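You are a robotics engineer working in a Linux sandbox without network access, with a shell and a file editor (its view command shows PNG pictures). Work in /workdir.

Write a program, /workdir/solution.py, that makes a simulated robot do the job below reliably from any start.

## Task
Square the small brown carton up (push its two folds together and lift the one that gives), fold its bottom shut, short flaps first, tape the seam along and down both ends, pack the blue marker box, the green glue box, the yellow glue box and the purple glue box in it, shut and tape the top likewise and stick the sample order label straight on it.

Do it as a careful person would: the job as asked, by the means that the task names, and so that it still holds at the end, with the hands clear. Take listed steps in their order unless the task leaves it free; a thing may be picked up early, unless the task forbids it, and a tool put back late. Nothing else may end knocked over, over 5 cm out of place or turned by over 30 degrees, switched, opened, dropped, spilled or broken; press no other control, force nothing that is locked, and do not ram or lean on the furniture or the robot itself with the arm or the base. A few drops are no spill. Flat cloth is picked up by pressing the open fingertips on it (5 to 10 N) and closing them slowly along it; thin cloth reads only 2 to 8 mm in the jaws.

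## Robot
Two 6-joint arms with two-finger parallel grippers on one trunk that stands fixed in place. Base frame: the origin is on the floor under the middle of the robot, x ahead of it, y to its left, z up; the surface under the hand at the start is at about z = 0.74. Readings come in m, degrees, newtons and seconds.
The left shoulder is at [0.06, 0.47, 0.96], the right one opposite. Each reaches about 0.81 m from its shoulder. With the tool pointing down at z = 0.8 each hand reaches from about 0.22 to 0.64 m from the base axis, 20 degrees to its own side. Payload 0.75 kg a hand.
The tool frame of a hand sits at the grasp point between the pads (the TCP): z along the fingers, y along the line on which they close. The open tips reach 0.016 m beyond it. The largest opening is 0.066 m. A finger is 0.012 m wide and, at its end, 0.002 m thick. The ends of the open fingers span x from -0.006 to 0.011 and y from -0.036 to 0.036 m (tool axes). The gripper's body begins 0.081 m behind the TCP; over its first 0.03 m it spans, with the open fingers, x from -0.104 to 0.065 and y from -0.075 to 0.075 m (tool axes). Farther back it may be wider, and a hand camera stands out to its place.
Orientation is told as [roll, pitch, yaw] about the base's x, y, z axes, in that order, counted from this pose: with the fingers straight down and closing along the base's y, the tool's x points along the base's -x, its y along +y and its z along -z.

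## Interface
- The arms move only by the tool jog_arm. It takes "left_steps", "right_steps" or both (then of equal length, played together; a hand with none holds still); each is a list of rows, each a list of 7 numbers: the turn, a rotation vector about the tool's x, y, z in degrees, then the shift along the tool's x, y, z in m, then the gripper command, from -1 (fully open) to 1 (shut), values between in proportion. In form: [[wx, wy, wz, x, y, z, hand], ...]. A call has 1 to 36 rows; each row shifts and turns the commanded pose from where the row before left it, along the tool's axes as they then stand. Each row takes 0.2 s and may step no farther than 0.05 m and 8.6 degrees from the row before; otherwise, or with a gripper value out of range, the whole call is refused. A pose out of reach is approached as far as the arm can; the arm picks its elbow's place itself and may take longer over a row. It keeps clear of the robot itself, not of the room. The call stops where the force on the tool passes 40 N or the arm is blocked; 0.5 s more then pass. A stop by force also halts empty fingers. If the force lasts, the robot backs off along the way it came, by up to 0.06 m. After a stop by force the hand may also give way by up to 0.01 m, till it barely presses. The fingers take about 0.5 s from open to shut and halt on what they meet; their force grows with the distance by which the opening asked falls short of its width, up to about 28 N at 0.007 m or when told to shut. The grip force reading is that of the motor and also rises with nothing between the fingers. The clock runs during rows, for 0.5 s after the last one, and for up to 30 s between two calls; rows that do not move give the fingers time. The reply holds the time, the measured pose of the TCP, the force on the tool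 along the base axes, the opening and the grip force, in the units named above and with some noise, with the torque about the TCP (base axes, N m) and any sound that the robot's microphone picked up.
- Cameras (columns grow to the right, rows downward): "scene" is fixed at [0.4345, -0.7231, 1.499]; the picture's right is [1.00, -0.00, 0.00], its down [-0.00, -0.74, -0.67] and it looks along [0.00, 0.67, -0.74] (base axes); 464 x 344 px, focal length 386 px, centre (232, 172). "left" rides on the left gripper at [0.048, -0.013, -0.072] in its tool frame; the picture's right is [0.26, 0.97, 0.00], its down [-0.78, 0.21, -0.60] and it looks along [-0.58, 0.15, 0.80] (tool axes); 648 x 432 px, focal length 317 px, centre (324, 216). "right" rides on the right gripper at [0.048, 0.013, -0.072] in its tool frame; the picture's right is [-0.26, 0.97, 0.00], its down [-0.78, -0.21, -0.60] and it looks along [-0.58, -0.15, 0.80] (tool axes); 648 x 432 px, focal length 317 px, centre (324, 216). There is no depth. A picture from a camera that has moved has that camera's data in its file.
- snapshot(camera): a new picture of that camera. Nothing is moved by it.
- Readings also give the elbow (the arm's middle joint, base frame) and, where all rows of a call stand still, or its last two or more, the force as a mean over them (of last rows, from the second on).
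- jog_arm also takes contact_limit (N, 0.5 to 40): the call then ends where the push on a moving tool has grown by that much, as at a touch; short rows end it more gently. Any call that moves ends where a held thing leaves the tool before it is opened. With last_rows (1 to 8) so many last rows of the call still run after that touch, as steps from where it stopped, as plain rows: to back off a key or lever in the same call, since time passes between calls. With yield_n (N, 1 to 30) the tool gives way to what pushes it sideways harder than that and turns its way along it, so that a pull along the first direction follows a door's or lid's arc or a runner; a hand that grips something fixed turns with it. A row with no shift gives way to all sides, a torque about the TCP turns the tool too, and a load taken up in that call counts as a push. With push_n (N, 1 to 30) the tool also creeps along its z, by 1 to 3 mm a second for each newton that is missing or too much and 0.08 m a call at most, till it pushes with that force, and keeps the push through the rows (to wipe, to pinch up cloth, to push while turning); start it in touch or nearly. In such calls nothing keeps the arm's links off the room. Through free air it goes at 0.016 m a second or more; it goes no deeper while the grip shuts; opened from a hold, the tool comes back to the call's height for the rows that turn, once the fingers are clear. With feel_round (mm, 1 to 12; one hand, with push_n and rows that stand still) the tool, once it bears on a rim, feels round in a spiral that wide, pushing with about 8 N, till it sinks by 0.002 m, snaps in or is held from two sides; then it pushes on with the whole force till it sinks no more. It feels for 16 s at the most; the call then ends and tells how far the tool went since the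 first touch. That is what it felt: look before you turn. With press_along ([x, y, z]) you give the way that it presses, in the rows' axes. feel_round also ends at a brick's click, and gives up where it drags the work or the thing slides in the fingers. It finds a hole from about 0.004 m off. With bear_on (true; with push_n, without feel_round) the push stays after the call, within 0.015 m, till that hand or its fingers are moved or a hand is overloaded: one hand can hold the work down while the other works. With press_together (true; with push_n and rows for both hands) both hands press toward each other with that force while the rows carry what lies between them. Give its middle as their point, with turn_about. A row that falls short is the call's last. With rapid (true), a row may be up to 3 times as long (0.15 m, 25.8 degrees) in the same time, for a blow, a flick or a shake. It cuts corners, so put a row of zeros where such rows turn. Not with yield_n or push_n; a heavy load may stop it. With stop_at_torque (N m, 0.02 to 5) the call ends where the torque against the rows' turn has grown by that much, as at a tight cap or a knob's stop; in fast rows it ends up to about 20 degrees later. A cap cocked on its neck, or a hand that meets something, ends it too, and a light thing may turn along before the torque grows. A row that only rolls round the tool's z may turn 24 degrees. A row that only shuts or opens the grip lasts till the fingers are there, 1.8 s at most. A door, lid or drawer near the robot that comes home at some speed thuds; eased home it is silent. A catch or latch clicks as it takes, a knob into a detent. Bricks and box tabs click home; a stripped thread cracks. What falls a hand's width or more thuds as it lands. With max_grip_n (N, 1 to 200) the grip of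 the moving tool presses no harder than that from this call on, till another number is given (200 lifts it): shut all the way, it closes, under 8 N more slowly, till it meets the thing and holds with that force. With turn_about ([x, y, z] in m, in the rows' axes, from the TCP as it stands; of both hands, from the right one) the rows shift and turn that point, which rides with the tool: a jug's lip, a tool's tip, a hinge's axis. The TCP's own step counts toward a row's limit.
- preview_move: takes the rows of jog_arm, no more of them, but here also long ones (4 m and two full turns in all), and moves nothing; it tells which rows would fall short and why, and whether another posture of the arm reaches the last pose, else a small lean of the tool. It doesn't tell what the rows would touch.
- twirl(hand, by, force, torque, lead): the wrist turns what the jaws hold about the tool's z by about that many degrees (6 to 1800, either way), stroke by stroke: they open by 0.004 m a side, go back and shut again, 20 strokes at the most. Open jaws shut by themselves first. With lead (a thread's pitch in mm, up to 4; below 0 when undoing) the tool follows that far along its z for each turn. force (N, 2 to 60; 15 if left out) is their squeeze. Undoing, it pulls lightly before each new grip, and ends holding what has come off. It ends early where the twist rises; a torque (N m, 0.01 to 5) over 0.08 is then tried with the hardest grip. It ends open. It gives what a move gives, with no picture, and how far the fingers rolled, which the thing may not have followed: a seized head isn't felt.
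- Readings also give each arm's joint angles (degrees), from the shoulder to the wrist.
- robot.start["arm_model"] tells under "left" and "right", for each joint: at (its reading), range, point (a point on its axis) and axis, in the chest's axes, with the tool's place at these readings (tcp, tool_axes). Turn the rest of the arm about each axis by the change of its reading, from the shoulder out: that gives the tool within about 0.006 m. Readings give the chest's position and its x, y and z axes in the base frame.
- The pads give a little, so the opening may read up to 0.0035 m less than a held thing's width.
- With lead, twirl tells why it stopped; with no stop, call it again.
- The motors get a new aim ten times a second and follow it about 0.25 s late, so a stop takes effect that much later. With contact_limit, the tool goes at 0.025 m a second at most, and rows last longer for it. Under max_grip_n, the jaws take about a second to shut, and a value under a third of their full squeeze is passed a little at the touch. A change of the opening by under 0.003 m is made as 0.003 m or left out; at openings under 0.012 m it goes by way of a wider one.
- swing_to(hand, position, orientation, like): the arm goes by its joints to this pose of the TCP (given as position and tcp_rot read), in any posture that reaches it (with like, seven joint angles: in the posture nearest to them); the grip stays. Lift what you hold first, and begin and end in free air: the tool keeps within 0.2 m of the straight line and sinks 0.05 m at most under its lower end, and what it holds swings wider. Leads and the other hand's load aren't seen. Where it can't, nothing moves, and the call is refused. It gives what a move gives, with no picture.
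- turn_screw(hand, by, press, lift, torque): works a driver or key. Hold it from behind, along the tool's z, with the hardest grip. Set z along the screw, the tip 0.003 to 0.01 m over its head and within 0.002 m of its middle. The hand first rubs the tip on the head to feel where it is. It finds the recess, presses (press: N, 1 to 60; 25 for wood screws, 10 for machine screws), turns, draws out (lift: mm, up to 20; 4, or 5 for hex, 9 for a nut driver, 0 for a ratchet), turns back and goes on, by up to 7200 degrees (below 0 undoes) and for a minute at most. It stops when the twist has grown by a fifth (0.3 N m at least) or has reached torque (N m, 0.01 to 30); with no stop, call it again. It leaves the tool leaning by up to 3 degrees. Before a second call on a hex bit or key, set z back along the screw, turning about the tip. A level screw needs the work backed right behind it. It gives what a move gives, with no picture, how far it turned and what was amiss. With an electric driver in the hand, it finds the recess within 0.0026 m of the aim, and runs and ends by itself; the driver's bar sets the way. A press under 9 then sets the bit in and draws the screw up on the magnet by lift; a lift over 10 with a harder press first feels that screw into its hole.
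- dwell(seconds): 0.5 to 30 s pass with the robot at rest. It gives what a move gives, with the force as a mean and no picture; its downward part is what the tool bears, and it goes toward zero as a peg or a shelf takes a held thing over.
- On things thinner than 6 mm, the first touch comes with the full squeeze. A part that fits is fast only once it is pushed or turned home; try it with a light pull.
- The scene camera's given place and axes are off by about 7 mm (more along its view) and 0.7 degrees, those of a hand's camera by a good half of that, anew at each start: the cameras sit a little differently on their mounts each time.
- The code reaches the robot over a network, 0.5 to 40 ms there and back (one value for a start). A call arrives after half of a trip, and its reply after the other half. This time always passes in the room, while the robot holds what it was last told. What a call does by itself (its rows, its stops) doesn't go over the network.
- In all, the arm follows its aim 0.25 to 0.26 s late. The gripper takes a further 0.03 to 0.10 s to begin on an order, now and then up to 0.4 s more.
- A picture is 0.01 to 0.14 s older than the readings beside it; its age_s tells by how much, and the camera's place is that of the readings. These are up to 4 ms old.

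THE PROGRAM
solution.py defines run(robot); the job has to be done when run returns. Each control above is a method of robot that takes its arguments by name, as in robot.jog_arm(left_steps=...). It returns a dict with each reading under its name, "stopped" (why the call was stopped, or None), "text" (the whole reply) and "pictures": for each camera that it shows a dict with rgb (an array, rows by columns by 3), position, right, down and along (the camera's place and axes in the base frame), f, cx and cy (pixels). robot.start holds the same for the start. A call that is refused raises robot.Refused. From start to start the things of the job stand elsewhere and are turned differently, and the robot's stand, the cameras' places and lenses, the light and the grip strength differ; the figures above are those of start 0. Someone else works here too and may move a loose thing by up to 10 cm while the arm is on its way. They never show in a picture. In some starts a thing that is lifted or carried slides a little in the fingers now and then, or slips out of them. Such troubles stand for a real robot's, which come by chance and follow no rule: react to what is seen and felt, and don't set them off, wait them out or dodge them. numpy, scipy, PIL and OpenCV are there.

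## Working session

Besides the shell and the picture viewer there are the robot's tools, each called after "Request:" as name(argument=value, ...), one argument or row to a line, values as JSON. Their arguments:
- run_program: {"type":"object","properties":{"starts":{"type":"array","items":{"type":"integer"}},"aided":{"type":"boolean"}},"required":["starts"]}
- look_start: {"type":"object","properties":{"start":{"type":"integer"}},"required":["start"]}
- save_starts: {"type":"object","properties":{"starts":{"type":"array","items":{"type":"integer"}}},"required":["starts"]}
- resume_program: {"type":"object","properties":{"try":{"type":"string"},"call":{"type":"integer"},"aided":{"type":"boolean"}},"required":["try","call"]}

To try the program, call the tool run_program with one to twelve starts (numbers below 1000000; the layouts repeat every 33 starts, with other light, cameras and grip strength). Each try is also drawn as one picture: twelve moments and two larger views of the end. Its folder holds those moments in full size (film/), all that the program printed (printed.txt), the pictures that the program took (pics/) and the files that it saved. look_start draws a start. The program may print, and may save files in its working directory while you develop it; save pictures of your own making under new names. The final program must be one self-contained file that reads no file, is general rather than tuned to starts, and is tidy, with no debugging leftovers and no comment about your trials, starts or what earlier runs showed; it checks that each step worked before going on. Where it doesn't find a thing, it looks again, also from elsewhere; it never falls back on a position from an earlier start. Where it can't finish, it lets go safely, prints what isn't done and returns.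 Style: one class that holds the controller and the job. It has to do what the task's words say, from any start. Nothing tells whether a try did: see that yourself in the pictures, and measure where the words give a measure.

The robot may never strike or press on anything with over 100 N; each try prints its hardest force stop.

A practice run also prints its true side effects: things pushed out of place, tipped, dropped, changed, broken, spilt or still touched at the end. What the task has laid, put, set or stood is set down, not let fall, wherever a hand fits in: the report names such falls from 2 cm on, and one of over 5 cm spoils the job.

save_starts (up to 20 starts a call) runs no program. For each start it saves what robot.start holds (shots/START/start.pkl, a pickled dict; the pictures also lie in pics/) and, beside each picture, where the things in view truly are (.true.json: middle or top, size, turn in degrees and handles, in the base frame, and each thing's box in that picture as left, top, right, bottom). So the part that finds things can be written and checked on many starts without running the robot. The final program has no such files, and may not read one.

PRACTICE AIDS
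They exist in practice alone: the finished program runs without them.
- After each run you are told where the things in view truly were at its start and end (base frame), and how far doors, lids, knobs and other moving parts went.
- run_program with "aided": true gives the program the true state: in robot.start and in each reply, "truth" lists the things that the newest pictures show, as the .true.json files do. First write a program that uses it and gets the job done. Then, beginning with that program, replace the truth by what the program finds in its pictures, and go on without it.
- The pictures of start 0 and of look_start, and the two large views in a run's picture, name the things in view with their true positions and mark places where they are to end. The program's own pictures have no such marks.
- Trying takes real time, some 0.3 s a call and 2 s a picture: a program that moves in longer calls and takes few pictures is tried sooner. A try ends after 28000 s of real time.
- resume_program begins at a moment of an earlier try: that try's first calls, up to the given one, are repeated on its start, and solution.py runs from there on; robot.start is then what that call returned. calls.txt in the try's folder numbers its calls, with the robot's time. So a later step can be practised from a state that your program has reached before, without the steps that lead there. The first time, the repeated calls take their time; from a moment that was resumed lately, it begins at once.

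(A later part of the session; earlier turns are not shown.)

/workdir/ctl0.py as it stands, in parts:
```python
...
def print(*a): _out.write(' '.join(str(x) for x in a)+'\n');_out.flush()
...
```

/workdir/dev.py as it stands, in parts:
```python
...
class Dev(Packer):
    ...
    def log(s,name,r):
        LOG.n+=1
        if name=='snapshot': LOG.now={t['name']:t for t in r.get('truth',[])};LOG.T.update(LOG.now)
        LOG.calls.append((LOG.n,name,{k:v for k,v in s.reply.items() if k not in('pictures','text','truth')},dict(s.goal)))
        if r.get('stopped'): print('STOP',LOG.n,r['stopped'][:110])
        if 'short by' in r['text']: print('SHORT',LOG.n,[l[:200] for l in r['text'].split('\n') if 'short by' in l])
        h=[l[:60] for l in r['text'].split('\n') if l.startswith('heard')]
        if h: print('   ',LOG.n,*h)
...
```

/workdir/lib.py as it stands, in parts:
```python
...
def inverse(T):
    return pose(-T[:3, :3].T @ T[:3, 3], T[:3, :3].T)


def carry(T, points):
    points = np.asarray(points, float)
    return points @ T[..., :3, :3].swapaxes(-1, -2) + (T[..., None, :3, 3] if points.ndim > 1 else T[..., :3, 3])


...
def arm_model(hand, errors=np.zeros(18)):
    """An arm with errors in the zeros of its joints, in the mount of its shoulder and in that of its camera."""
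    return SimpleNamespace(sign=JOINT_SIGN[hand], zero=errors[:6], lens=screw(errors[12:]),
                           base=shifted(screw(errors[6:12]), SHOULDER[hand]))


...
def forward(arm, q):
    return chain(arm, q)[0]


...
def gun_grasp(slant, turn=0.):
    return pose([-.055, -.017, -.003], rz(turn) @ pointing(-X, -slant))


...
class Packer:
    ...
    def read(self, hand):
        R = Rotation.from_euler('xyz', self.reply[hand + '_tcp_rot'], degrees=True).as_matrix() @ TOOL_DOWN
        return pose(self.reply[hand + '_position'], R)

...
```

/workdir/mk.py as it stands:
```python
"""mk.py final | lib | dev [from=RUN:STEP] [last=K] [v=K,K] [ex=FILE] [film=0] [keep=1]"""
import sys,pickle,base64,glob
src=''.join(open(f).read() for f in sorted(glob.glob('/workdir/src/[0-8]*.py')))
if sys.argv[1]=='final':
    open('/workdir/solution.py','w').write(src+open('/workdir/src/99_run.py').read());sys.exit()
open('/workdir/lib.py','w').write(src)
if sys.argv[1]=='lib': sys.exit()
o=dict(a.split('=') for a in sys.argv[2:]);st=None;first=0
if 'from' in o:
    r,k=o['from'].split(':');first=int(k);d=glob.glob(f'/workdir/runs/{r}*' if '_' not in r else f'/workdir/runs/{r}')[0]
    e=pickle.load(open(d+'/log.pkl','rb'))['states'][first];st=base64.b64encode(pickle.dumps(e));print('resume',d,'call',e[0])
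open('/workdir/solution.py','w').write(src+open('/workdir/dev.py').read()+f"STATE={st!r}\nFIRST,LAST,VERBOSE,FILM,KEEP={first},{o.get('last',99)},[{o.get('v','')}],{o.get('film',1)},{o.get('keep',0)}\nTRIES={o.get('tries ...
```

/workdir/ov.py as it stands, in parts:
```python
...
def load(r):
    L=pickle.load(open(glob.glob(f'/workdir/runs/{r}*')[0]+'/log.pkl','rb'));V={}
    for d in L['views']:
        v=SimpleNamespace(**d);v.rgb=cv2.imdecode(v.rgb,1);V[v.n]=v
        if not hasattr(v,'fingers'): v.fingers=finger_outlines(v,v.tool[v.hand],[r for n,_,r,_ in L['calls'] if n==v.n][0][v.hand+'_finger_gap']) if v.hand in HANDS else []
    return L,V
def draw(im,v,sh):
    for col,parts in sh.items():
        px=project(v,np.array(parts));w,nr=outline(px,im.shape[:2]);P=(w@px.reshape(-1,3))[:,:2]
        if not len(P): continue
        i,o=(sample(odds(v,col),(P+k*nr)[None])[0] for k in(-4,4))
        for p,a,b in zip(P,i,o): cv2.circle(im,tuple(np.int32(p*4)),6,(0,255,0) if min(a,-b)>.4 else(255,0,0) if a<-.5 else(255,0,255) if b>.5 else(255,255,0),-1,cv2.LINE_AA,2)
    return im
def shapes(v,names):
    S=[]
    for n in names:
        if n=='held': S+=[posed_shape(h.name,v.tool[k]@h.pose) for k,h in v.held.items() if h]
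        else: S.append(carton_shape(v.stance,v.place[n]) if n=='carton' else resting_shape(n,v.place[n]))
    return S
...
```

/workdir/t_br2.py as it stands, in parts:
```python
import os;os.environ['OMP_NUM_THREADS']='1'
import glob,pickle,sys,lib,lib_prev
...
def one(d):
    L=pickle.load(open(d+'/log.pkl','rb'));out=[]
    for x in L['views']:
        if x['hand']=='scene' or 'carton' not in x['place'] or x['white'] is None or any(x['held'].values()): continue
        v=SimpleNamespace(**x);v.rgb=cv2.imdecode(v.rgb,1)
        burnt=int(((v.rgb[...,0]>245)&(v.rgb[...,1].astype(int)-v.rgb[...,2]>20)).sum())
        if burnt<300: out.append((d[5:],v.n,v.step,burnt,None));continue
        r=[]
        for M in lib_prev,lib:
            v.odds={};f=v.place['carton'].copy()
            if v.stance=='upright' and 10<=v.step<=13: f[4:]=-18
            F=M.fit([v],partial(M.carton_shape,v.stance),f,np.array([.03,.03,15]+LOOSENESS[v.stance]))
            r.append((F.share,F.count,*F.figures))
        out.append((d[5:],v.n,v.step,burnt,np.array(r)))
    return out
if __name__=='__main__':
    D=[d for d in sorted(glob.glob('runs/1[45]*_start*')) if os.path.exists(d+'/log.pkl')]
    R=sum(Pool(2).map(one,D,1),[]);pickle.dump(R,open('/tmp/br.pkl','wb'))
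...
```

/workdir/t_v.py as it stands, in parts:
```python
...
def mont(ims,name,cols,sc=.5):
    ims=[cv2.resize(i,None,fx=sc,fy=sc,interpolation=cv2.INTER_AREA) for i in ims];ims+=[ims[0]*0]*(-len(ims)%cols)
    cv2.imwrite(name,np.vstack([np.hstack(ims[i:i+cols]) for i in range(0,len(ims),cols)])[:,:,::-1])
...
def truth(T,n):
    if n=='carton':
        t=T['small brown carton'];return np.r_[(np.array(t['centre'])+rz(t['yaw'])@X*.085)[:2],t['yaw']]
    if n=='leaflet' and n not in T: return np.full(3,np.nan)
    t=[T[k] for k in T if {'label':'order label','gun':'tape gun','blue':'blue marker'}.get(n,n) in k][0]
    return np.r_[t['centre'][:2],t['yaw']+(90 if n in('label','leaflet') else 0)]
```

```bash
cd /workdir && python3 mk.py lib; cat > t_608.py <<'EOF'
from ov import *
np.set_printoptions(precision=3,suppress=True,linewidth=200)
L,V=load('154_start608')
print([n for n in V if 415<n<440])
for k,name,r,g in L['calls']:
    if 416<=k<=436: print(k,name,'t%.1f'%r['time'],np.array(r['right_position']),'gap %.4f'%r['right_finger_gap'],'gf',r['right_grasp_force'],'F',r['right_ft_force'],'M',r['right_wrist_torque'])
W=[]
for n in [n for n in V if 415<n<440]:
    v=V[n];im=v.rgb.copy()
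    t=v.truth.get('blue tape gun');print(n,v.hand,t)
    for sh in shapes(v,['held'] if v.held[RIGHT] else ['gun']): draw(im,v,sh)
    if v.hand!='scene': W.append(im)
mont(W[:6],'/workdir/v/a.png',3,.7)
EOF
python3 t_608.py; grep -n "gun" src/06_solid.py; sed -n '/== 6/,/== 8/p' runs/154_start608/out.txt | cut -c1-160;  sed -n '/== 16/,/== 18/p' runs/154_start605/out.txt | cut -c1-160
```

```text
[418, 423, 433, 434, 439]
416 jog_arm t776.4 [ 0.34  -0.247  1.094] gap 0.0655 gf 0.0 F [1.0, 1.0, -1.7] M [0.04, -0.11, -0.04]
417 jog_arm t783.4 [ 0.364 -0.623  0.829] gap 0.0497 gf 0.1 F [1.5, -0.1, 1.3] M [0.01, -0.1, 0.08]
418 snapshot t783.4 [ 0.364 -0.623  0.829] gap 0.0497 gf 0.1 F [1.5, -0.1, 1.3] M [0.01, -0.1, 0.08]
419 jog_arm t784.6 [ 0.365 -0.626  0.797] gap 0.0497 gf 0.0 F [-2.1, 2.4, 2.8] M [-0.05, 0.11, -0.04]
420 jog_arm t785.5 [ 0.366 -0.63   0.802] gap 0.0497 gf 0.0 F [-0.4, -0.5, -4.3] M [0.03, -0.12, 0.0]
421 jog_arm t786.4 [ 0.363 -0.625  0.8  ] gap 0.0497 gf 0.2 F [1.6, -2.6, -5.3] M [0.04, -0.01, -0.05]
422 jog_arm t787.3 [ 0.365 -0.629  0.803] gap 0.0497 gf 0.1 F [-0.1, 0.1, -2.7] M [-0.02, 0.0, -0.01]
423 snapshot t787.3 [ 0.365 -0.629  0.803] gap 0.0497 gf 0.1 F [-0.1, 0.1, -2.7] M [-0.02, 0.0, -0.01]
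424 jog_arm t790.4 [ 0.364 -0.625  0.757] gap 0.0497 gf 0.0 F [-1.5, 2.4, 4.1] M [-0.08, 0.27, -0.06]
425 jog_arm t791.4 [ 0.365 -0.628  0.76 ] gap 0.0497 gf 0.0 F [-0.1, 1.7, -4.0] M [0.03, -0.11, -0.02]
426 jog_arm t793.3 [ 0.365 -0.629  0.76 ] gap 0.0217 gf 32.6 F [-0.9, 1.7, 0.4] M [0.01, -0.08, 0.06]
427 jog_arm t796.0 [ 0.367 -0.627  0.854] gap 0.0217 gf 31.7 F [0.2, 0.6, -8.7] M [-0.25, 0.28, -0.13]
428 jog_arm t801.7 [ 0.523 -0.592  1.048] gap 0.0217 gf 31.9 F [0.4, -1.2, -6.9] M [-0.16, 0.22, -0.08]
429 jog_arm t809.4 [ 0.47  -0.358  1.167] gap 0.0217 gf 32.1 F [0.8, -0.2, -5.5] M [0.13, 0.48, 0.0]
430 jog_arm t810.5 [ 0.464 -0.349  1.18 ] gap 0.0217 gf 32.2 F [1.1, 0.5, -7.2] M [0.14, 0.34, 0.0]
431 jog_arm t815.9 [ 0.385 -0.188  1.072] gap 0.0217 gf 31.7 F [0.2, -0.5, -2.4] M [-0.06, 0.25, 0.09]
432 jog_arm t818.6 [ 0.385 -0.187  1.071] gap 0.0217 gf 32.0 F [0.5, -0.6, -2.3] M [-0.13, 0.32, -0.01]
433 snapshot t818.6 [ 0.385 -0.187  1.071] gap 0.0217 gf 32.0 F [0.5, -0.6, -2.3] M [-0.13, 0.32, -0.01]
434 snapshot t818.6 [ 0.385 -0.187  1.071] gap 0.0217 gf 32.0 F [0.5, -0.6, -2.3] M [-0.13, 0.32, -0.01]
435 jog_arm t820.6 [ 0.385 -0.188  1.07 ] gap 0.0217 gf 31.8 F [-0.8, -1.1, -2.1] M [-0.13, 0.3, 0.01]
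436 jog_arm t822.3 [ 0.385 -0.188  1.07 ] gap 0.0217 gf 31.8 F [-0.2, -1.4, -3.1] M [-0.07, 0.32, 0.0]
418 right {'name': 'blue tape gun', 'centre': [0.417, -0.575, 0.769], 'size': [0.307, 0.125, 0.058], 'yaw': 16.0, 'tilt': 0, 'foot_top_z': [0.74, 0.798], 'handles': [[0.332, -0.618, 0.769]]}
423 right {'name': 'blue tape gun', 'centre': [0.417, -0.575, 0.769], 'size': [0.307, 0.125, 0.058], 'yaw': 16.0, 'tilt': 0, 'foot_top_z': [0.74, 0.798], 'handles': [[0.332, -0.618, 0.769]]}
433 left {'name': 'blue tape gun', 'centre': [0.431, -0.153, 1.035], 'size': [0.307, 0.125, 0.058], 'yaw': 16.0, 'tilt': 16, 'foot_top_z': [0.963, 1.107], 'handles': [[0.349, -0.195, 1.06]]}
434 right {'name': 'blue tape gun', 'centre': [0.431, -0.153, 1.035], 'size': [0.307, 0.125, 0.058], 'yaw': 16.0, 'tilt': 16, 'foot_top_z': [0.963, 1.107], 'handles': [[0.349, -0.195, 1.06]]}
439 left {'name': 'blue tape gun', 'centre': [0.43, -0.153, 1.032], 'size': [0.307, 0.125, 0.058], 'yaw': 16.0, 'tilt': 16, 'foot_top_z': [0.96, 1.105], 'handles': [[0.349, -0.195, 1.058]]}
54:    return flat_pose(*figures, {'gun': TABLE + .029, 'label': FEEDER_TOP}.get(name, TABLE))
58:    if name == 'gun':
71:def gun_grasp(slant, turn=0.):
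79:def gun_solids(T):
== 6 tape the bottom n169 t284
  do action [50, 0] [0]
  tight right 9
  conf 172 gun (1,3,1) 268 44
  conf 175 gun (1,1,0) 236 47
  do show_gun [20] [0]
  inspect 186 (1,0,-5,1,3,0) 0.74 198 true roller(8,-4,-4) centre(8,-3,-2)
  do stroke [20] [0, 0]
  conf 190 carton (0,0,-1) 52 5
    197 heard: rip
[198] follow 0 R(494,-79,1092) e(-4,3,1) F(11,2,-3) g22| roller(142,7,-36) model(127,3,-33) B(344,-121,876) y-19 t90 BB91 FB90 LB102 LW88 RB104 
    199 heard: rip
    200 heard: rip
    203 heard: rip, rip
    208 heard: rip, rip, rip, rip
    214 heard: rip
[215] follow 0 R(87,64,1015) e(3,-2,-2) F(-6,2,-2) g22| roller(-131,-1,-21) model(-131,-3,-12) B(342,-124,876) y-19 t90 BB91 FB90 FT3 LB102 LW88 RB104 
    216 heard: rip
    218 heard: snap
  see 223 carton  (368,-42,-19,88,85,100,85,100) moved(0,1,0) err(-6,-2,0) 0.95 183
[225] end B(342,-121,876) y-19 t90 BB91 FB90 LB102 LW88 RB104 
== 7 put the gun down n225 t405
  do action [50, 0, 0] [0]
  see 234 gun  (411,-572,17) moved(0,6,0) err(-6,3,1) 0.91 143
[236] end B(342,-121,876) y-19 t90 
== 8 turn the carton over n236 t426
== 16 tape the top n442 t815
  do action [50, 0] [0]
  conf 445 gun (0,1,0) 276 54
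  conf 448 gun (1,1,0) 242 83
  do show_gun [20] [0]
  inspect 461 (1,0,1,0,0,0) 0.76 179 true roller(2,-5,-1) centre(2,-4,0)
  do stroke [20] [0, 0]
  conf 466 carton (0,0,0) 106 2
    474 heard: rip
[475] follow 0 R(510,-93,1007) e(-4,4,-4) F(12,3,-3) g22| roller(137,16,-40) model(124,3,-38) B(359,-137,792) y159 t90 BT91 FT91 LT104 RB90 RT104 
    480 heard: snap, rip
    481 heard: rip, rip
    486 heard: rip, rip, rip, rip
Trying to tape the top: the tape has torn on the seam
    496 heard: snap
  see 498 carton  (385,-53,-20,91,84,100,87,100) moved(-2,1,0) err(-1,0,1) 0.98 194
  do show_gun [20] [0]
  inspect 505 (-1,0,4,0,-3,0) 0.75 170 true roller(1,-6,-2) centre(1,-4,-2)
  do stroke [20] [0, 0]
  conf 509 carton (0,0,0) 119 8
    518 heard: rip
[521] follow 5 R(500,-91,1016) e(-5,6,2) F(12,3,-3) g22| roller(136,2,-33) model(119,6,-32) B(358,-136,792) y159 t90 BT91 FT91 LT104 LW88 RT104 
    522 heard: rip
    525 heard: rip
    526 heard: rip
    531 heard: rip, rip, rip, rip
    535 heard: rip
[536] follow 0 R(93,53,931) e(1,-2,-4) F(-6,1,-2) g22| roller(-134,-4,-23) model(-133,-3,-14) B(358,-136,792) y159 t90 BT91 FT90 LT104 LW88 RT104 
    537 heard: rip
    539 heard: snap
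  see 543 carton  (385,-54,-20,90,85,100,90,100) moved(0,0,0) err(-1,0,1) 0.98 192
[545] end B(358,-136,792) y159 t90 BT91 FT90 LT104 LW88 RT104 
== 17 put the gun back n545 t1022
  do action [50, 0, 0] [0]
  see 554 gun  (516,-536,21) moved(7,3,0) err(-2,5,0) 0.89 148
[556] end B(358,-136,792) y159 t90 
== 18 stick the label on n556 t1042
```

View /workdir/v/a.png

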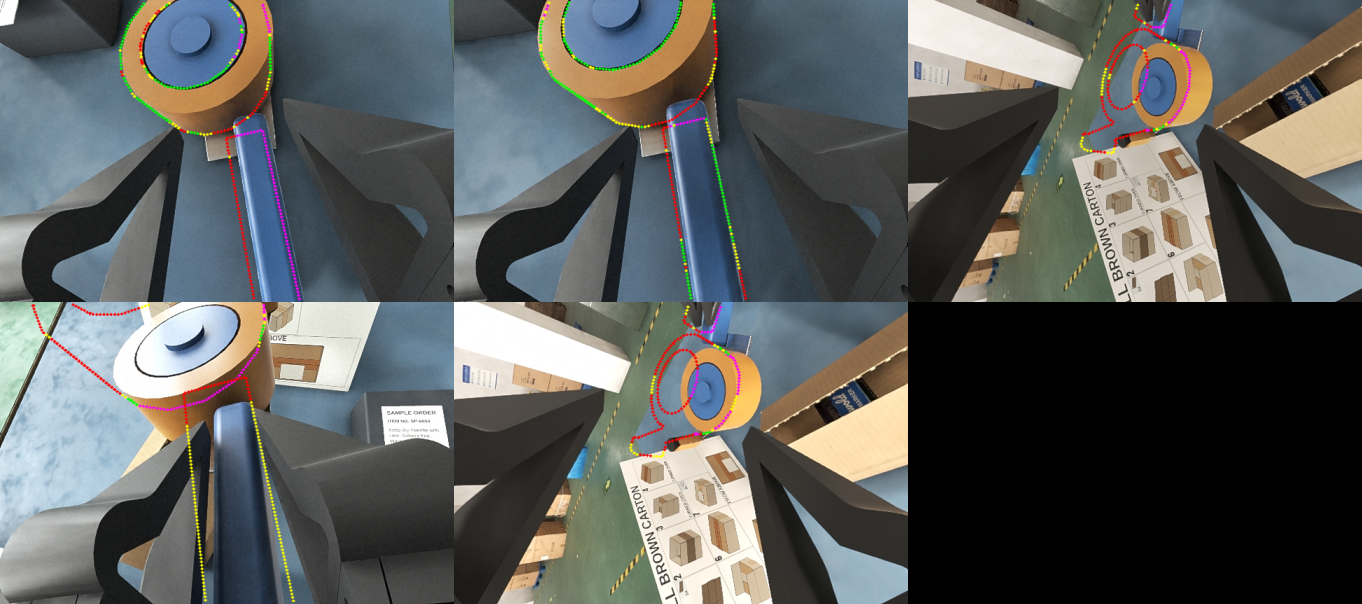

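```bash
cd /workdir && sed -n 50,90p src/06_solid.py; cat > t_gs.py <<'EOF'
import glob,re,numpy as np
R=[]
for f in sorted(glob.glob('runs/1[2345]*/out.txt')):
    for m in re.finditer(r'inspect (\d+) \(([-\d,]+)\) ([\d.]+) (\d+) true roller\(([-\d,]+)\) centre\(([-\d,]+)\)',open(f).read()):
        R.append((f[5:-8],int(m[1]),eval(m[2]),float(m[3]),int(m[4]),eval(m[5]),eval(m[6])))
print(len(R));F=np.array([r[2] for r in R]);print(np.percentile(F,[2,10,50,90,98],axis=0));print(np.percentile([r[3] for r in R],[2,5,10,50]))
for r in R:
    if abs(r[2][4])>7 or abs(r[2][2])>7 or abs(r[2][0])>7 or r[3]<.55 or abs(r[5][2])>10: print(r)
EOF
python3 t_gs.py | cut -c1-150; python3 - <<'EOF'
from ov import *
L,V=load('154_start608')
print(L['T']['blue tape gun'])
for k,name,r,g in L['calls']:
    if 468<=k<=474: print(k,name,'t%.1f'%r['time'],np.array(r['right_position']),r['right_tcp_rot'],'gap %.4f'%r['right_finger_gap'],'gf',r['right_grasp_force'])
EOF
grep -l "heard: thud" runs/1[2345]*/out.txt | wc -l; grep -H -B1 -A2 "left the tool" runs/1[2345]*/out.txt | grep "Trying" | cut -c6-110
```

```text
# ---- The shapes of the things: for each colour, the corners of some cuboids. Their figures begin with x, y and yaw.


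def resting(name, figures):
    return flat_pose(*figures, {'gun': TABLE + .029, 'label': FEEDER_TOP}.get(name, TABLE))


def posed_shape(name, T):
    if name == 'gun':
        leader = [cuboid(T @ pose((.109, -.012, 0), rz(-60)), (.1, .002, .048)), cuboid(T, (.02, .02, .048), ROLLER)]
        return {'orange': disc(T, .0545, .048, (.039, .0075, 0)) + leader,
                'blue': [cuboid(T, (.118, .024, .03), (-.094, -.017, 0))] + disc(T, .037, .001, (.039, .0075, .025))}
    if name == 'label':
        return {'white': [cuboid(T, LABEL)]}
    return {name: [cuboid(T, BOXES[name], BOXES[name][2] / 2 * Z)]}


def resting_shape(name, figures):
    return posed_shape(name, resting(name, figures))


def gun_grasp(slant, turn=0.):
    return pose([-.055, -.017, -.003], rz(turn) @ pointing(-X, -slant))


def label_grasp(turn, dip, yaw, x=0., z=0.):
    return pose((x, 0, z), ry(dip) @ rz(yaw)) @ tips(np.zeros(3), frame(X, -turn * Y))


def gun_solids(T):
    return [cuboid(T, (.13, .024, .03), (-.088, -.017, 0)), cuboid(T, (.104, .104, .058), (.039, .0075, 0)),
            cuboid(T @ pose((.117, -.035, 0), rz(-15)), (.074, .04, .058))]


def leaflet_solids(points):
    """The leaflet leans back by 35 degrees behind the work. It is placed by the points that were seen on it."""
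    x, y, z = points[(np.abs(points - (.8, 0, .91)) < (.25, .6, .08)).all(1)].T
    if len(x) < 20:
        return [block([.62, -.4, 0], [2, .4, 1.02])]
    foot = x - (z - TABLE) * sin(35) / cos(35)
    line = least_squares(lambda c: c[0] + c[1] * y - foot, [np.median(foot), 0], loss='cauchy', f_scale=.005)
206
[[ -4.   -1.   -6.   -1.  -16.   -1. ]
 [ -2.    0.   -4.    0.   -3.    0. ]
 [  1.    0.   -2.    0.    1.    0. ]
 [  5.    0.    2.    1.    5.    1. ]
 [  7.    1.    6.9   2.   19.9   1. ]]
[0.375 0.63  0.695 0.8  ]
('120_start226', 195, (6, 0, -2, 1, 13, 0), 0.88, 245, (1, -5, -1), (1, -3, -2))
('128_start318', 190, (-1, 0, -1, 0, 21, 0), 0.67, 125, (2, 1, 1), (2, 1, 0))
('131_start321', 498, (4, 0, 8, 0, -5, 0), 0.83, 166, (2, 2, 8), (2, 0, -1))
('131_start325', 440, (10, 0, 7, 0, -8, 0), 0.87, 193, (0, -5, 5), (0, -4, -1))
('132_start350', 216, (-2, 0, -3, -1, 20, 1), 0.73, 160, (4, 4, 4), (4, 1, 0))
('136_start334', 205, (0, 0, -1, 1, 11, 0), 0.86, 220, (4, -2, 0), (4, -1, -1))
('138_start372', 213, (-1, 0, 0, 0, 25, 0), 0.7, 153, (1, -2, 0), (1, -1, 0))
('138_start372', 244, (5, 0, -3, 0, -13, 0), 0.59, 133, (1, 0, 4), (1, -1, -1))
('138_start372', 502, (-3, 0, 0, 1, 26, 0), 0.62, 125, (0, -3, -2), (0, -2, 0))
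('138_start372', 551, (-2, 0, 3, 0, 25, 0), 0.19, 40, (-10, -3, 102), (-10, -2, 31))
('138_start387', 204, (8, 0, -1, 0, 2, 0), 0.84, 190, (1, 0, 3), (1, -1, -1))
('141_start341', 489, (6, -1, 5, 0, -9, 0), 0.84, 190, (1, -5, 2), (1, -3, 0))
('143_start363', 190, (-1, 0, -1, 0, 19, 0), 0.87, 153, (0, -4, 1), (0, -3, 0))
('143_start367', 204, (1, 0, -5, 1, 9, 0), 0.84, 194, (4, 0, 4), (4, 0, -1))
('147_start416', 490, (3, 0, 7, 0, -11, 0), 0.8, 176, (3, -1, 4), (3, -1, -1))
('152_start528', 246, (2, 0, 1, 0, 16, 0), 0.82, 156, (1, -1, 2), (1, -2, 1))
('152_start539', 279, (8, 1, 10, -3, -12, 1), 0.75, 172, (2, -5, 5), (2, -3, 0))
('152_start539', 585, (3, 0, 10, 0, -8, 0), 0.8, 163, (2, -2, 3), (2, -2, 1))
('154_start608', 434, (1, 0, 3, -1, -16, 0), 0.33, 80, (1, -14, -78), (1, -5, -41))
('154_start608', 440, (2, 0, 2, -1, -16, 1), 0.35, 89, (1, -13, -80), (1, -5, -42))
('154_start608', 447, (0, 0, 4, 0, -16, 0), 0.37, 72, (1, -12, -81), (1, -3, -42))
('154_start608', 453, (1, 0, 3, 0, -16, 0), 0.34, 71, (1, -12, -81), (1, -3, -42))
('154_start608', 462, (4, -1, 3, 1, -18, 0), 0.42, 96, (1, -1, -75), (1, -3, -40))
('154_start608', 468, (3, -1, 4, 1, -18, -1), 0.42, 94, (2, 2, -75), (2, -2, -40))
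{'name': 'blue tape gun', 'centre': [0.628, 0.029, 0.787], 'size': [0.307, 0.125, 0.058], 'yaw': -82.0, 'tilt': 46, 'foot_top_z': [0.707, 0.866], 'handles': [[0.604, 0.119, 0.766]]}
468 snapshot t887.9 [ 0.41 -0.21  1.08] [-9.2, 55.1, -150.6] gap 0.0217 gf 31.8
469 jog_arm t889.9 [ 0.41 -0.21  1.08] [-9.2, 55.1, -150.6] gap 0.0217 gf 32.3
470 jog_arm t891.6 [ 0.41 -0.21  1.08] [-9.2, 55.1, -150.6] gap 0.0217 gf 31.5
471 jog_arm t894.7 [ 0.41 -0.21  1.08] [-9.1, 55.1, -150.6] gap 0.0217 gf 32.3
472 jog_arm t902.8 [ 0.46 -0.21  1.13] [16.2, -61.8, 8.9] gap 0.0217 gf 31.7
473 jog_arm t907.2 [ 0.42 -0.2   1.11] [-57.4, -8.1, 110.9] gap 0.0000 gf 24.7
474 jog_arm t909.0 [ 0.42 -0.2   1.11] [-57.4, -8.1, 110.9] gap 0.0000 gf 24.9
2
120_start227/out.txt:Trying to make room: stopped in row 4 (left hand): the held thing left the tool; the
127_start307/out.txt:Trying to pack the purple box: stopped in row 6 (left hand): the held thing left the
128_start314/out.txt:Trying to tape the bottom: stopped in row 11 (right hand): the held thing left the t
128_start314/out.txt:Trying to pack the yellow box: stopped in row 5 (left hand): the held thing left the
128_start316/out.txt:Trying to pack the blue box: stopped in row 4 (left hand): the held thing left the t
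131_start323/out.txt:Trying to pack the purple box: stopped in row 4 (left hand): the held thing left the
132_start329/out.txt:Trying to make room: stopped in row 4 (left hand): the held thing left the tool; the
136_start335/out.txt:Trying to pack the purple box: stopped in row 4 (left hand): the held thing left the
136_start362/out.txt:Trying to make room: stopped in row 1 (left hand): the held thing left the tool; the
138_start383/out.txt:Trying to make room: stopped in row 4 (left hand): the held thing left the tool; the
138_start387/out.txt:Trying to pack the green box: stopped in row 4 (left hand): the held thing left the 
141_start338/out.txt:Trying to pack the blue box: stopped in row 4 (left hand): the held thing left the t
141_start348/out.txt:Trying to pack the purple box: stopped in row 6 (left hand): the held thing left the
143_start365/out.txt:Trying to make room: stopped in row 4 (left hand): the held thing left the tool; the
143_start365/out.txt:Trying to pack the yellow box: stopped in row 4 (left hand): the held thing left the
143_start369/out.txt:Trying to tape the bottom: stopped in row 14 (right hand): the held thing left the t
143_start371/out.txt:Trying to pack the blue box: stopped in row 7 (left hand): the held thing left the t
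147_start418/out.txt:Trying to put the gun down: stopped in row 6 (right hand): the held thing left the t
147_start420/out.txt:Trying to make room: stopped in row 4 (left hand): the held thing left the tool; the
147_start420/out.txt:Trying to pack the purple box: stopped in row 11 (left hand): the held thing left th
147_start422/out.txt:Trying to pack the yellow box: stopped in row 4 (left hand): the held thing left the
152_start539/out.txt:Trying to make room: stopped in row 4 (left hand): the held thing left the tool; the
152_start574/out.txt:Trying to pack the green box: stopped in row 4 (left hand): the held thing left the 
154_start604/out.txt:Trying to make room: stopped in row 4 (left hand): the held thing left the tool; the
154_start604/out.txt:Trying to make room: stopped in row 6 (left hand): the held thing left the tool; the
154_start608/out.txt:Trying to tape the top: stopped in row 18 (right hand): the held thing left the tool
```

```bash
cd /workdir && cat > t_gs2.py <<'EOF'
import os;os.environ['OMP_NUM_THREADS']='1'
import glob,pickle,re,lib
from lib import *
np.set_printoptions(precision=2,suppress=True,linewidth=200)
G=inverse(gun_grasp(54));arm=arm_model(RIGHT)
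for d in sorted(glob.glob('runs/1[45]*_start*')):
    if not os.path.exists(d+'/log.pkl'): continue
    L=pickle.load(open(d+'/log.pkl','rb'));txt=open(d+'/out.txt').read()
    ins={int(m[1]):m[2] for m in re.finditer(r'inspect (\d+) \(([-\d,]+)\) [\d.]+ \d+ true',txt)}
    if 6 not in L['states']: continue
    out=[];seg=[];prev=None;start=None
    for n,name,r,g in L['calls']:
        held=.018<r['right_finger_gap']<.026 and r['right_grasp_force']>15
        if held and prev is not None:
            T=forward(arm,np.linspace(prev,g[RIGHT],12))@G
            seg+=[np.c_[T[:,2,2],carry(T[0],(0,0,0))[None].repeat(12,0),np.full(12,r['time'])]]
        if seg and (n in ins or not held):
            S=np.vstack(seg);out.append('%.2f/%ds'%(S[:,0].min(),S[-1,4]-S[0,4])+('[%s]'%','.join(np.array(ins[n].split(','))[[0,2,4]]) if n in ins else ' |'));seg=[]
        prev=g[RIGHT] if held else None
    print(d[5:],' '.join(out))
EOF
python3 t_gs2.py | cut -c1-200
```

```text
141_start339 -0.37/20s[5,-1,4] -0.05/88s | -0.18/19s[4,-1,5] -0.07/87s |
141_start340 -0.25/24s[0,-2,3] -0.07/87s | -0.34/21s[3,-4,0] -0.02/91s |
141_start341 -0.21/24s[3,-1,0] -0.01/87s | 0.44/21s[-1,2,5] -0.09/52s[6,5,-9] 0.03/88s |
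141_start342 -0.23/23s[0,-3,0] -0.01/90s | -0.20/21s[-1,-2,0] -0.01/87s |
141_start343 -0.38/20s[3,-2,1] -0.05/87s | -0.56/21s[1,-2,-2] -0.04/87s |
141_start344 0.03/24s[0,-2,1] -0.09/88s | -0.27/22s[-2,-2,2] -0.11/83s |
141_start346 0.18/22s[2,-1,-1] 0.03/84s | -0.14/22s[4,-5,-2] 0.02/84s |
143_start363 -0.26/21s[-1,-1,19] -0.29/88s | -0.24/21s[-1,0,3] -0.02/86s |
143_start364 -0.26/21s[0,-2,3] -0.05/85s | -0.16/21s[-1,0,4] -0.07/85s |
143_start365 0.94/6s[1,-1,1] -0.06/87s | 0.99/6s[3,-1,-1] -0.03/87s |
143_start367 -0.18/20s[1,-5,9] -0.16/86s | -0.18/23s[-2,0,5] -0.10/83s |
143_start369 1.00/0s | -0.20/22s[0,-1,0] -0.02/85s | -0.23/23s[0,2,-3] -0.00/87s |
143_start370 -0.19/20s[5,1,4] -0.05/89s | 0.85/6s[5,-1,5] -0.07/90s |
143_start371 -0.18/24s[-2,-2,-6] 0.03/84s | -0.42/23s[1,-2,-1] 0.00/86s |
143_start373 -0.32/23s[0,1,4] -0.09/85s | -0.45/21s[3,-2,-1] -0.02/89s |
143_start374 -0.30/21s[5,-4,-1] -0.00/89s | -0.16/23s[2,-1,-1] -0.01/87s |
143_start375 -0.23/23s[1,-4,-1] -0.01/88s | -0.31/21s[0,-3,-1] -0.00/85s |
145_start409 -0.39/21s[2,-1,-3] -0.03/85s |
147_start412 0.19/22s[1,-3,5] -0.03/88s | -0.13/23s[-1,-4,2] 0.00/87s |
147_start413 -0.21/23s[-1,-3,3] -0.06/85s | -0.19/20s[-3,-3,3] -0.06/83s |
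147_start414 -0.41/21s[0,-1,2] -0.01/87s | -0.24/20s[1,-1,1] -0.02/84s |
147_start416 0.89/5s[6,-1,3] -0.03/86s | 0.99/6s[3,0,0] 0.02/54s[3,7,-11] 0.08/89s |
147_start417 -0.12/20s[4,-4,5] -0.13/93s | -0.27/23s[-1,-5,1] -0.06/89s |
147_start418 -0.30/20s[5,-1,3] -0.05/72s |
147_start419 -0.33/21s[2,-3,-2] -0.02/85s | -0.30/24s[2,-2,1] -0.04/84s |
147_start420 0.15/19s[7,0,6] -0.10/89s | 0.19/21s[1,-3,-3] -0.00/87s |
147_start421 -0.30/25s[3,-6,0] -0.04/87s | -0.25/21s[2,-7,-1] -0.04/88s |
147_start422 -0.57/21s[2,-1,2] -0.05/85s | -0.42/20s[-1,-2,3] -0.08/85s |
147_start423 0.22/22s[-1,0,4] -0.12/86s | -0.11/24s[-2,1,4] -0.12/84s |
152_start415 0.98/7s[2,-2,4] -0.07/87s | 0.99/7s[-1,-1,3] -0.08/86s |
152_start501 -0.31/25s[-1,-2,1] -0.02/85s | -0.22/23s[1,-2,-2] -0.01/84s |
152_start514 0.98/7s[1,-3,3] -0.07/88s | 0.99/7s[0,0,4] -0.08/86s |
152_start516 -0.12/20s[3,-1,3] -0.09/88s | -0.27/23s[4,-4,-1] -0.02/86s |
152_start528 -0.31/21s[2,1,16] -0.24/88s | -0.40/21s[2,-3,0] 0.00/83s |
152_start529 -0.26/22s[-2,0,2] -0.05/84s | -0.14/21s[1,-3,0] -0.05/87s |
152_start536 -0.40/20s[1,-1,1] -0.02/86s | -0.56/20s[1,1,0] -0.01/88s |
152_start539 -0.30/23s[-2,0,1] -0.01/91s[8,10,-12] -0.16/29s | -0.35/29s[1,3,-4] 0.01/89s | -0.15/24s[3,10,-8] 0.04/86s |
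152_start546 -0.41/21s[-2,0,4] -0.05/91s |
152_start574 -0.38/21s[1,0,0] -0.04/89s | -0.47/22s[6,-2,-3] -0.02/87s |
154_start415 0.98/7s[4,-3,1] -0.05/87s | 0.99/7s[0,-3,3] -0.08/87s |
154_start545 -0.28/23s[2,-5,2] -0.05/87s | -0.20/21s[4,-5,-2] 0.00/91s |
154_start600 -0.30/25s[3,-5,-1] -0.01/87s | -0.27/20s[3,-6,-2] -0.01/83s |
154_start601 -0.19/20s[7,-6,7] -0.10/90s | 0.84/6s[4,0,5] -0.07/89s |
154_start602 -0.36/28s[7,1,-2] 0.02/87s | -0.40/23s[-4,1,1] -0.01/85s |
154_start603 -0.37/20s[0,4,-1] 0.01/91s | 0.06/21s[0,-2,3] -0.04/88s |
154_start604 -0.26/21s[1,-3,0] -0.03/84s | -0.50/24s[1,-2,1] -0.04/84s |
154_start605 -0.21/25s[4,-2,0] 0.00/86s | -0.20/21s[1,1,0] -0.01/83s[-1,4,-3] 0.03/87s |
154_start606 -0.28/23s[-2,-1,1] -0.04/86s | -0.22/20s[0,-2,2] -0.04/85s |
154_start607 -0.38/20s[0,2,0] -0.02/89s | -0.56/21s[0,2,0] -0.03/85s |
154_start608 0.04/24s[1,-5,3] -0.13/86s | -0.27/22s[1,3,-16] 0.99/7s[2,2,-16] 0.99/10s[0,4,-16] 1.00/9s[1,3,-16] -0.25/25s[4,3,-18] 1.00/7s[3,4,-18] -0.45/12s |
154_start609 -0.53/21s[-2,-1,3] -0.08/85s | -0.32/20s[3,-2,-1] -0.03/87s |
```

```bash
cd /workdir && cat > t_gs3.py <<'EOF'
import sys,glob,pickle,re,lib
from lib import *
np.set_printoptions(precision=0,suppress=True,linewidth=200)
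G=inverse(gun_grasp(54));arm=arm_model(RIGHT)
for d in sys.argv[1:]:
    L=pickle.load(open(f'runs/{d}/log.pkl','rb'));prev=None;print(d)
    for n,name,r,g in L['calls']:
        held=.018<r['right_finger_gap']<.026 and r['right_grasp_force']>15
        if held and L['states'][6][0]<n<L['states'][8][0] and (prev is None or np.abs(prev-g[RIGHT]).max()>25):
            T=forward(arm,np.linspace(g[RIGHT] if prev is None else prev,g[RIGHT],12))@G
            print(n,'t%.0f'%r['time'],g[RIGHT],'gun',T[-1,:3,3]*1e3,'zz',T[::2,2,2]*100)
        prev=g[RIGHT] if held else None
EOF
python3 t_gs3.py 154_start608 154_start600 154_start415; grep -n "def postures" -A32 src/05_math.py
```

```text
154_start608
178 t303 [-51.  31. 140. 108.  46.  13.] gun [ 415. -600.  759.] zz [100. 100. 100. 100. 100. 100.]
179 t306 [-51.   9. 142.  88.  45.  41.] gun [ 419. -600.  859.] zz [100. 100. 100. 100. 100. 100.]
181 t318 [  8. -13. 113.  35.  59. -25.] gun [ 398. -320.  998.] zz [100.  92.  75.  53.  30.  13.]
183 t327 [  51.  -13.  116.  -42.   35. -118.] gun [ 434. -156. 1078.] zz [ 4. 14. 33. 57. 80. 96.]
188 t338 [ 41.   5.  87. -14.  58. -77.] gun [ 508. -199. 1055.] zz [99. 96. 91. 83. 74. 64.]
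189 t341 [ 33.  24.  56.  21.  61. -43.] gun [ 550.  -98. 1067.] zz [59. 45. 31. 17.  4. -8.]
208 t375 [ 93.  11.  80. -46.  65.  22.] gun [ 209.   19. 1071.] zz [-11.  -4.   2.   4.   3.  -1.]
218 t394 [102.   5.  78. -43.  76.  24.] gun [ 132.  -17. 1113.] zz [ 0.  1.  0.  0. -1. -3.]
220 t398 [ 67.  -3.  82. -26.  78.  18.] gun [ 314. -149. 1106.] zz [-4. -1.  2.  4.  7.  9.]
221 t402 [ 13. -13.  90.   0.  88.  13.] gun [ 363. -409. 1089.] zz [10. 15. 21. 26. 30. 34.]
227 t415 [-45.   5. 137.  78.  49.  41.] gun [ 435. -557.  896.] zz [36. 49. 62. 75. 87. 97.]
154_start600
168 t298 [-32.  30. 145. 130.  48.   5.] gun [ 453. -524.  766.] zz [100. 100. 100. 100. 100. 100.]
169 t300 [-32.   6. 146. 107.  36.  35.] gun [ 452. -523.  860.] zz [100. 100. 100. 100. 100. 100.]
170 t310 [-25. -12. 130.  49.  17.  19.] gun [ 475. -573.  956.] zz [100.  97.  89.  76.  58.  35.]
171 t317 [ 13. -19. 111.  -6.  30. -65.] gun [ 523. -414. 1133.] zz [ 22.  -5. -24. -30. -23.  -4.]
172 t323 [  52.  -12.  116.  -48.   37. -118.] gun [ 435. -157. 1083.] zz [ 9. 34. 58. 77. 92. 99.]
177 t333 [ 42.   6.  84. -22.  62. -75.] gun [ 514. -211. 1068.] zz [100.  99.  95.  89.  82.  74.]
178 t337 [ 35.  26.  51.  10.  68. -40.] gun [ 548. -114. 1062.] zz [69. 57. 44. 31. 19.  8.]
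199 t373 [ 94.  14.  75. -50.  73.  19.] gun [ 217.   10. 1088.] zz [ 2.  8. 12. 12. 10.  5.]
207 t390 [103.   9.  72. -46.  84.  21.] gun [ 143.  -27. 1129.] zz [-1.  0.  1.  2.  2.  1.]
209 t395 [ 62.  -4.  79. -31.  79.  13.] gun [ 360. -184. 1143.] zz [1. 2. 3. 4. 4. 4.]
210 t398 [ 13. -13.  90.   0.  88.  13.] gun [ 363. -409. 1089.] zz [ 3. 10. 16. 22. 28. 34.]
216 t411 [-27.   2. 139.  91.  42.  36.] gun [ 469. -463.  911.] zz [36. 47. 58. 70. 83. 94.]
218 t414 [-32.  21. 146. 124.  43.  13.] gun [ 453. -523.  800.] zz [100. 100. 100. 100. 100. 100.]
154_start415
184 t327 [   7.   37.  117. -164.   25.  -10.] gun [ 625. -418.  762.] zz [100. 100. 100. 100. 100. 100.]
186 t334 [  54.  -12.  116.  -51.   36. -117.] gun [ 428. -143. 1084.] zz [100. 100.  99.  98.  99. 100.]
191 t344 [ 39.   7.  83. -24.  52. -79.] gun [ 557. -203. 1100.] zz [100.  99.  96.  90.  81.  71.]
192 t347 [ 36.  28.  49.  12.  67. -42.] gun [ 553. -100. 1062.] zz [66. 53. 40. 27. 15.  5.]
213 t383 [ 95.  11.  80. -52.  67.  20.] gun [ 211.   17. 1089.] zz [-1.  5.  8.  8.  6. -0.]
221 t400 [104.   5.  78. -48.  78.  22.] gun [ 139.  -23. 1131.] zz [-4. -4. -3. -3. -3. -4.]
223 t405 [ 63.  -6.  83. -32.  75.  13.] gun [ 359. -183. 1142.] zz [-5. -3. -2. -1. -1. -0.]
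224 t408 [ 13. -13.  90.   0.  88.  13.] gun [ 363. -409. 1089.] zz [-0.  7. 14. 21. 27. 33.]
230 t421 [   8.   14.  113. -110.   27.  -27.] gun [ 651. -501.  997.] zz [36. 27. 25. 35. 55. 79.]
231 t424 [   7.   20.  118. -138.   12.  -37.] gun [ 626. -423.  867.] zz [ 89.  93.  96.  98. 100. 100.]
145:def postures(arm, T):
146-    """Both postures, with the elbow up, for one pose of the tool or many. Those out of reach hold NaN."""
147-    T = inverse(arm.base) @ T
148-    x, y, z = np.moveaxis(T[..., :3, 3] - T[..., :3, 2] * HAND_LENGTH, -1, 0)
149-    upper, offset = norm(UPPER_ARM), atan(UPPER_ARM[0], UPPER_ARM[2])
150-    c = (x * x + y * y + z * z - upper ** 2 - FOREARM ** 2) / (2 * upper * FOREARM)
151-    bend = np.degrees(np.arccos(np.where(np.abs(c) < 1, c, np.nan)))
152-    q1, q3 = atan(y, x), bend + offset
153-    q2 = atan(np.hypot(x, y), z) - atan(FOREARM * sin(bend), upper + FOREARM * c) - offset
154-    M = (rz(q1) @ ry(q2 + q3)).swapaxes(-1, -2) @ T[..., :3, :3]
155-    q = np.stack([q1, q2, q3, atan(M[..., 1, 2], M[..., 0, 2]), atan(norm(M[..., :2, 2]), M[..., 2, 2]),
156-                  atan(M[..., 2, 1], -M[..., 2, 0])], -1)
157-    return wrap(np.array([q, q * [1, 1, 1, 1, -1, 1] + [0, 0, 0, 180, 0, 180]]) * arm.sign - arm.zero)
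158-
159-
160-def leeway(q):
161-    """How many degrees a posture keeps from the joints' ends and from the stretched arm."""
162-    return np.nan_to_num(np.minimum(np.minimum(q - JOINT_MIN, JOINT_MAX - q).min(-1), (q[..., 2] - 11) / 4), nan=-1)
163-
164-
165-def nearest_posture(arm, T, q):
166-    return min((p for p in postures(arm, T) if leeway(p) > 0), key=lambda p: np.abs(p - q).sum(), default=None)
```

```bash
cd /workdir && ls runs/154_start605/film | tr '\n' ' '; cat ends.py; python3 - <<'EOF'
from ov import *
L,V=load('154_start605')
ns=[n for n in V if n>540 and V[n].hand!='scene'];print(ns)
mont([V[n].rgb for n in [497,498,542,543]+ns[-2:] if n in V],'/workdir/v/a.png',3,.7)
EOF
```

```text
00_0s.png 01_167s.png 02_270s.png 03_437s.png 04_540s.png 05_742s.png 06_793s.png 07_881s.png 08_970s.png 09_1045s.png 10_1110s.png 11_1139s.png """ends.py RUN : last own left-hand picture + last film frame of every start of a run"""
import sys,glob,cv2,numpy as np
I=[]
for d in sorted(glob.glob(f'runs/{sys.argv[1]}_start*')):
    f=sorted(glob.glob(d+'/pics/*_left.png'),key=lambda p:int(p.split('/')[-1].split('_')[0]))
    fs=sorted(glob.glob(d+'/film/*.png'))
    a=cv2.resize(cv2.imread(f[-1]),(390,260),interpolation=cv2.INTER_AREA);cv2.putText(a,d.split('start')[1],(3,16),0,.6,(0,255,255),2)
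    I.append(a)
cols=3
I+=[I[0]*0]*(-len(I)%cols)
cv2.imwrite('v/a.png',np.vstack([np.hstack(I[k:k+cols]) for k in range(0,len(I),cols)]))
[543, 554, 558, 571, 572, 587]
```

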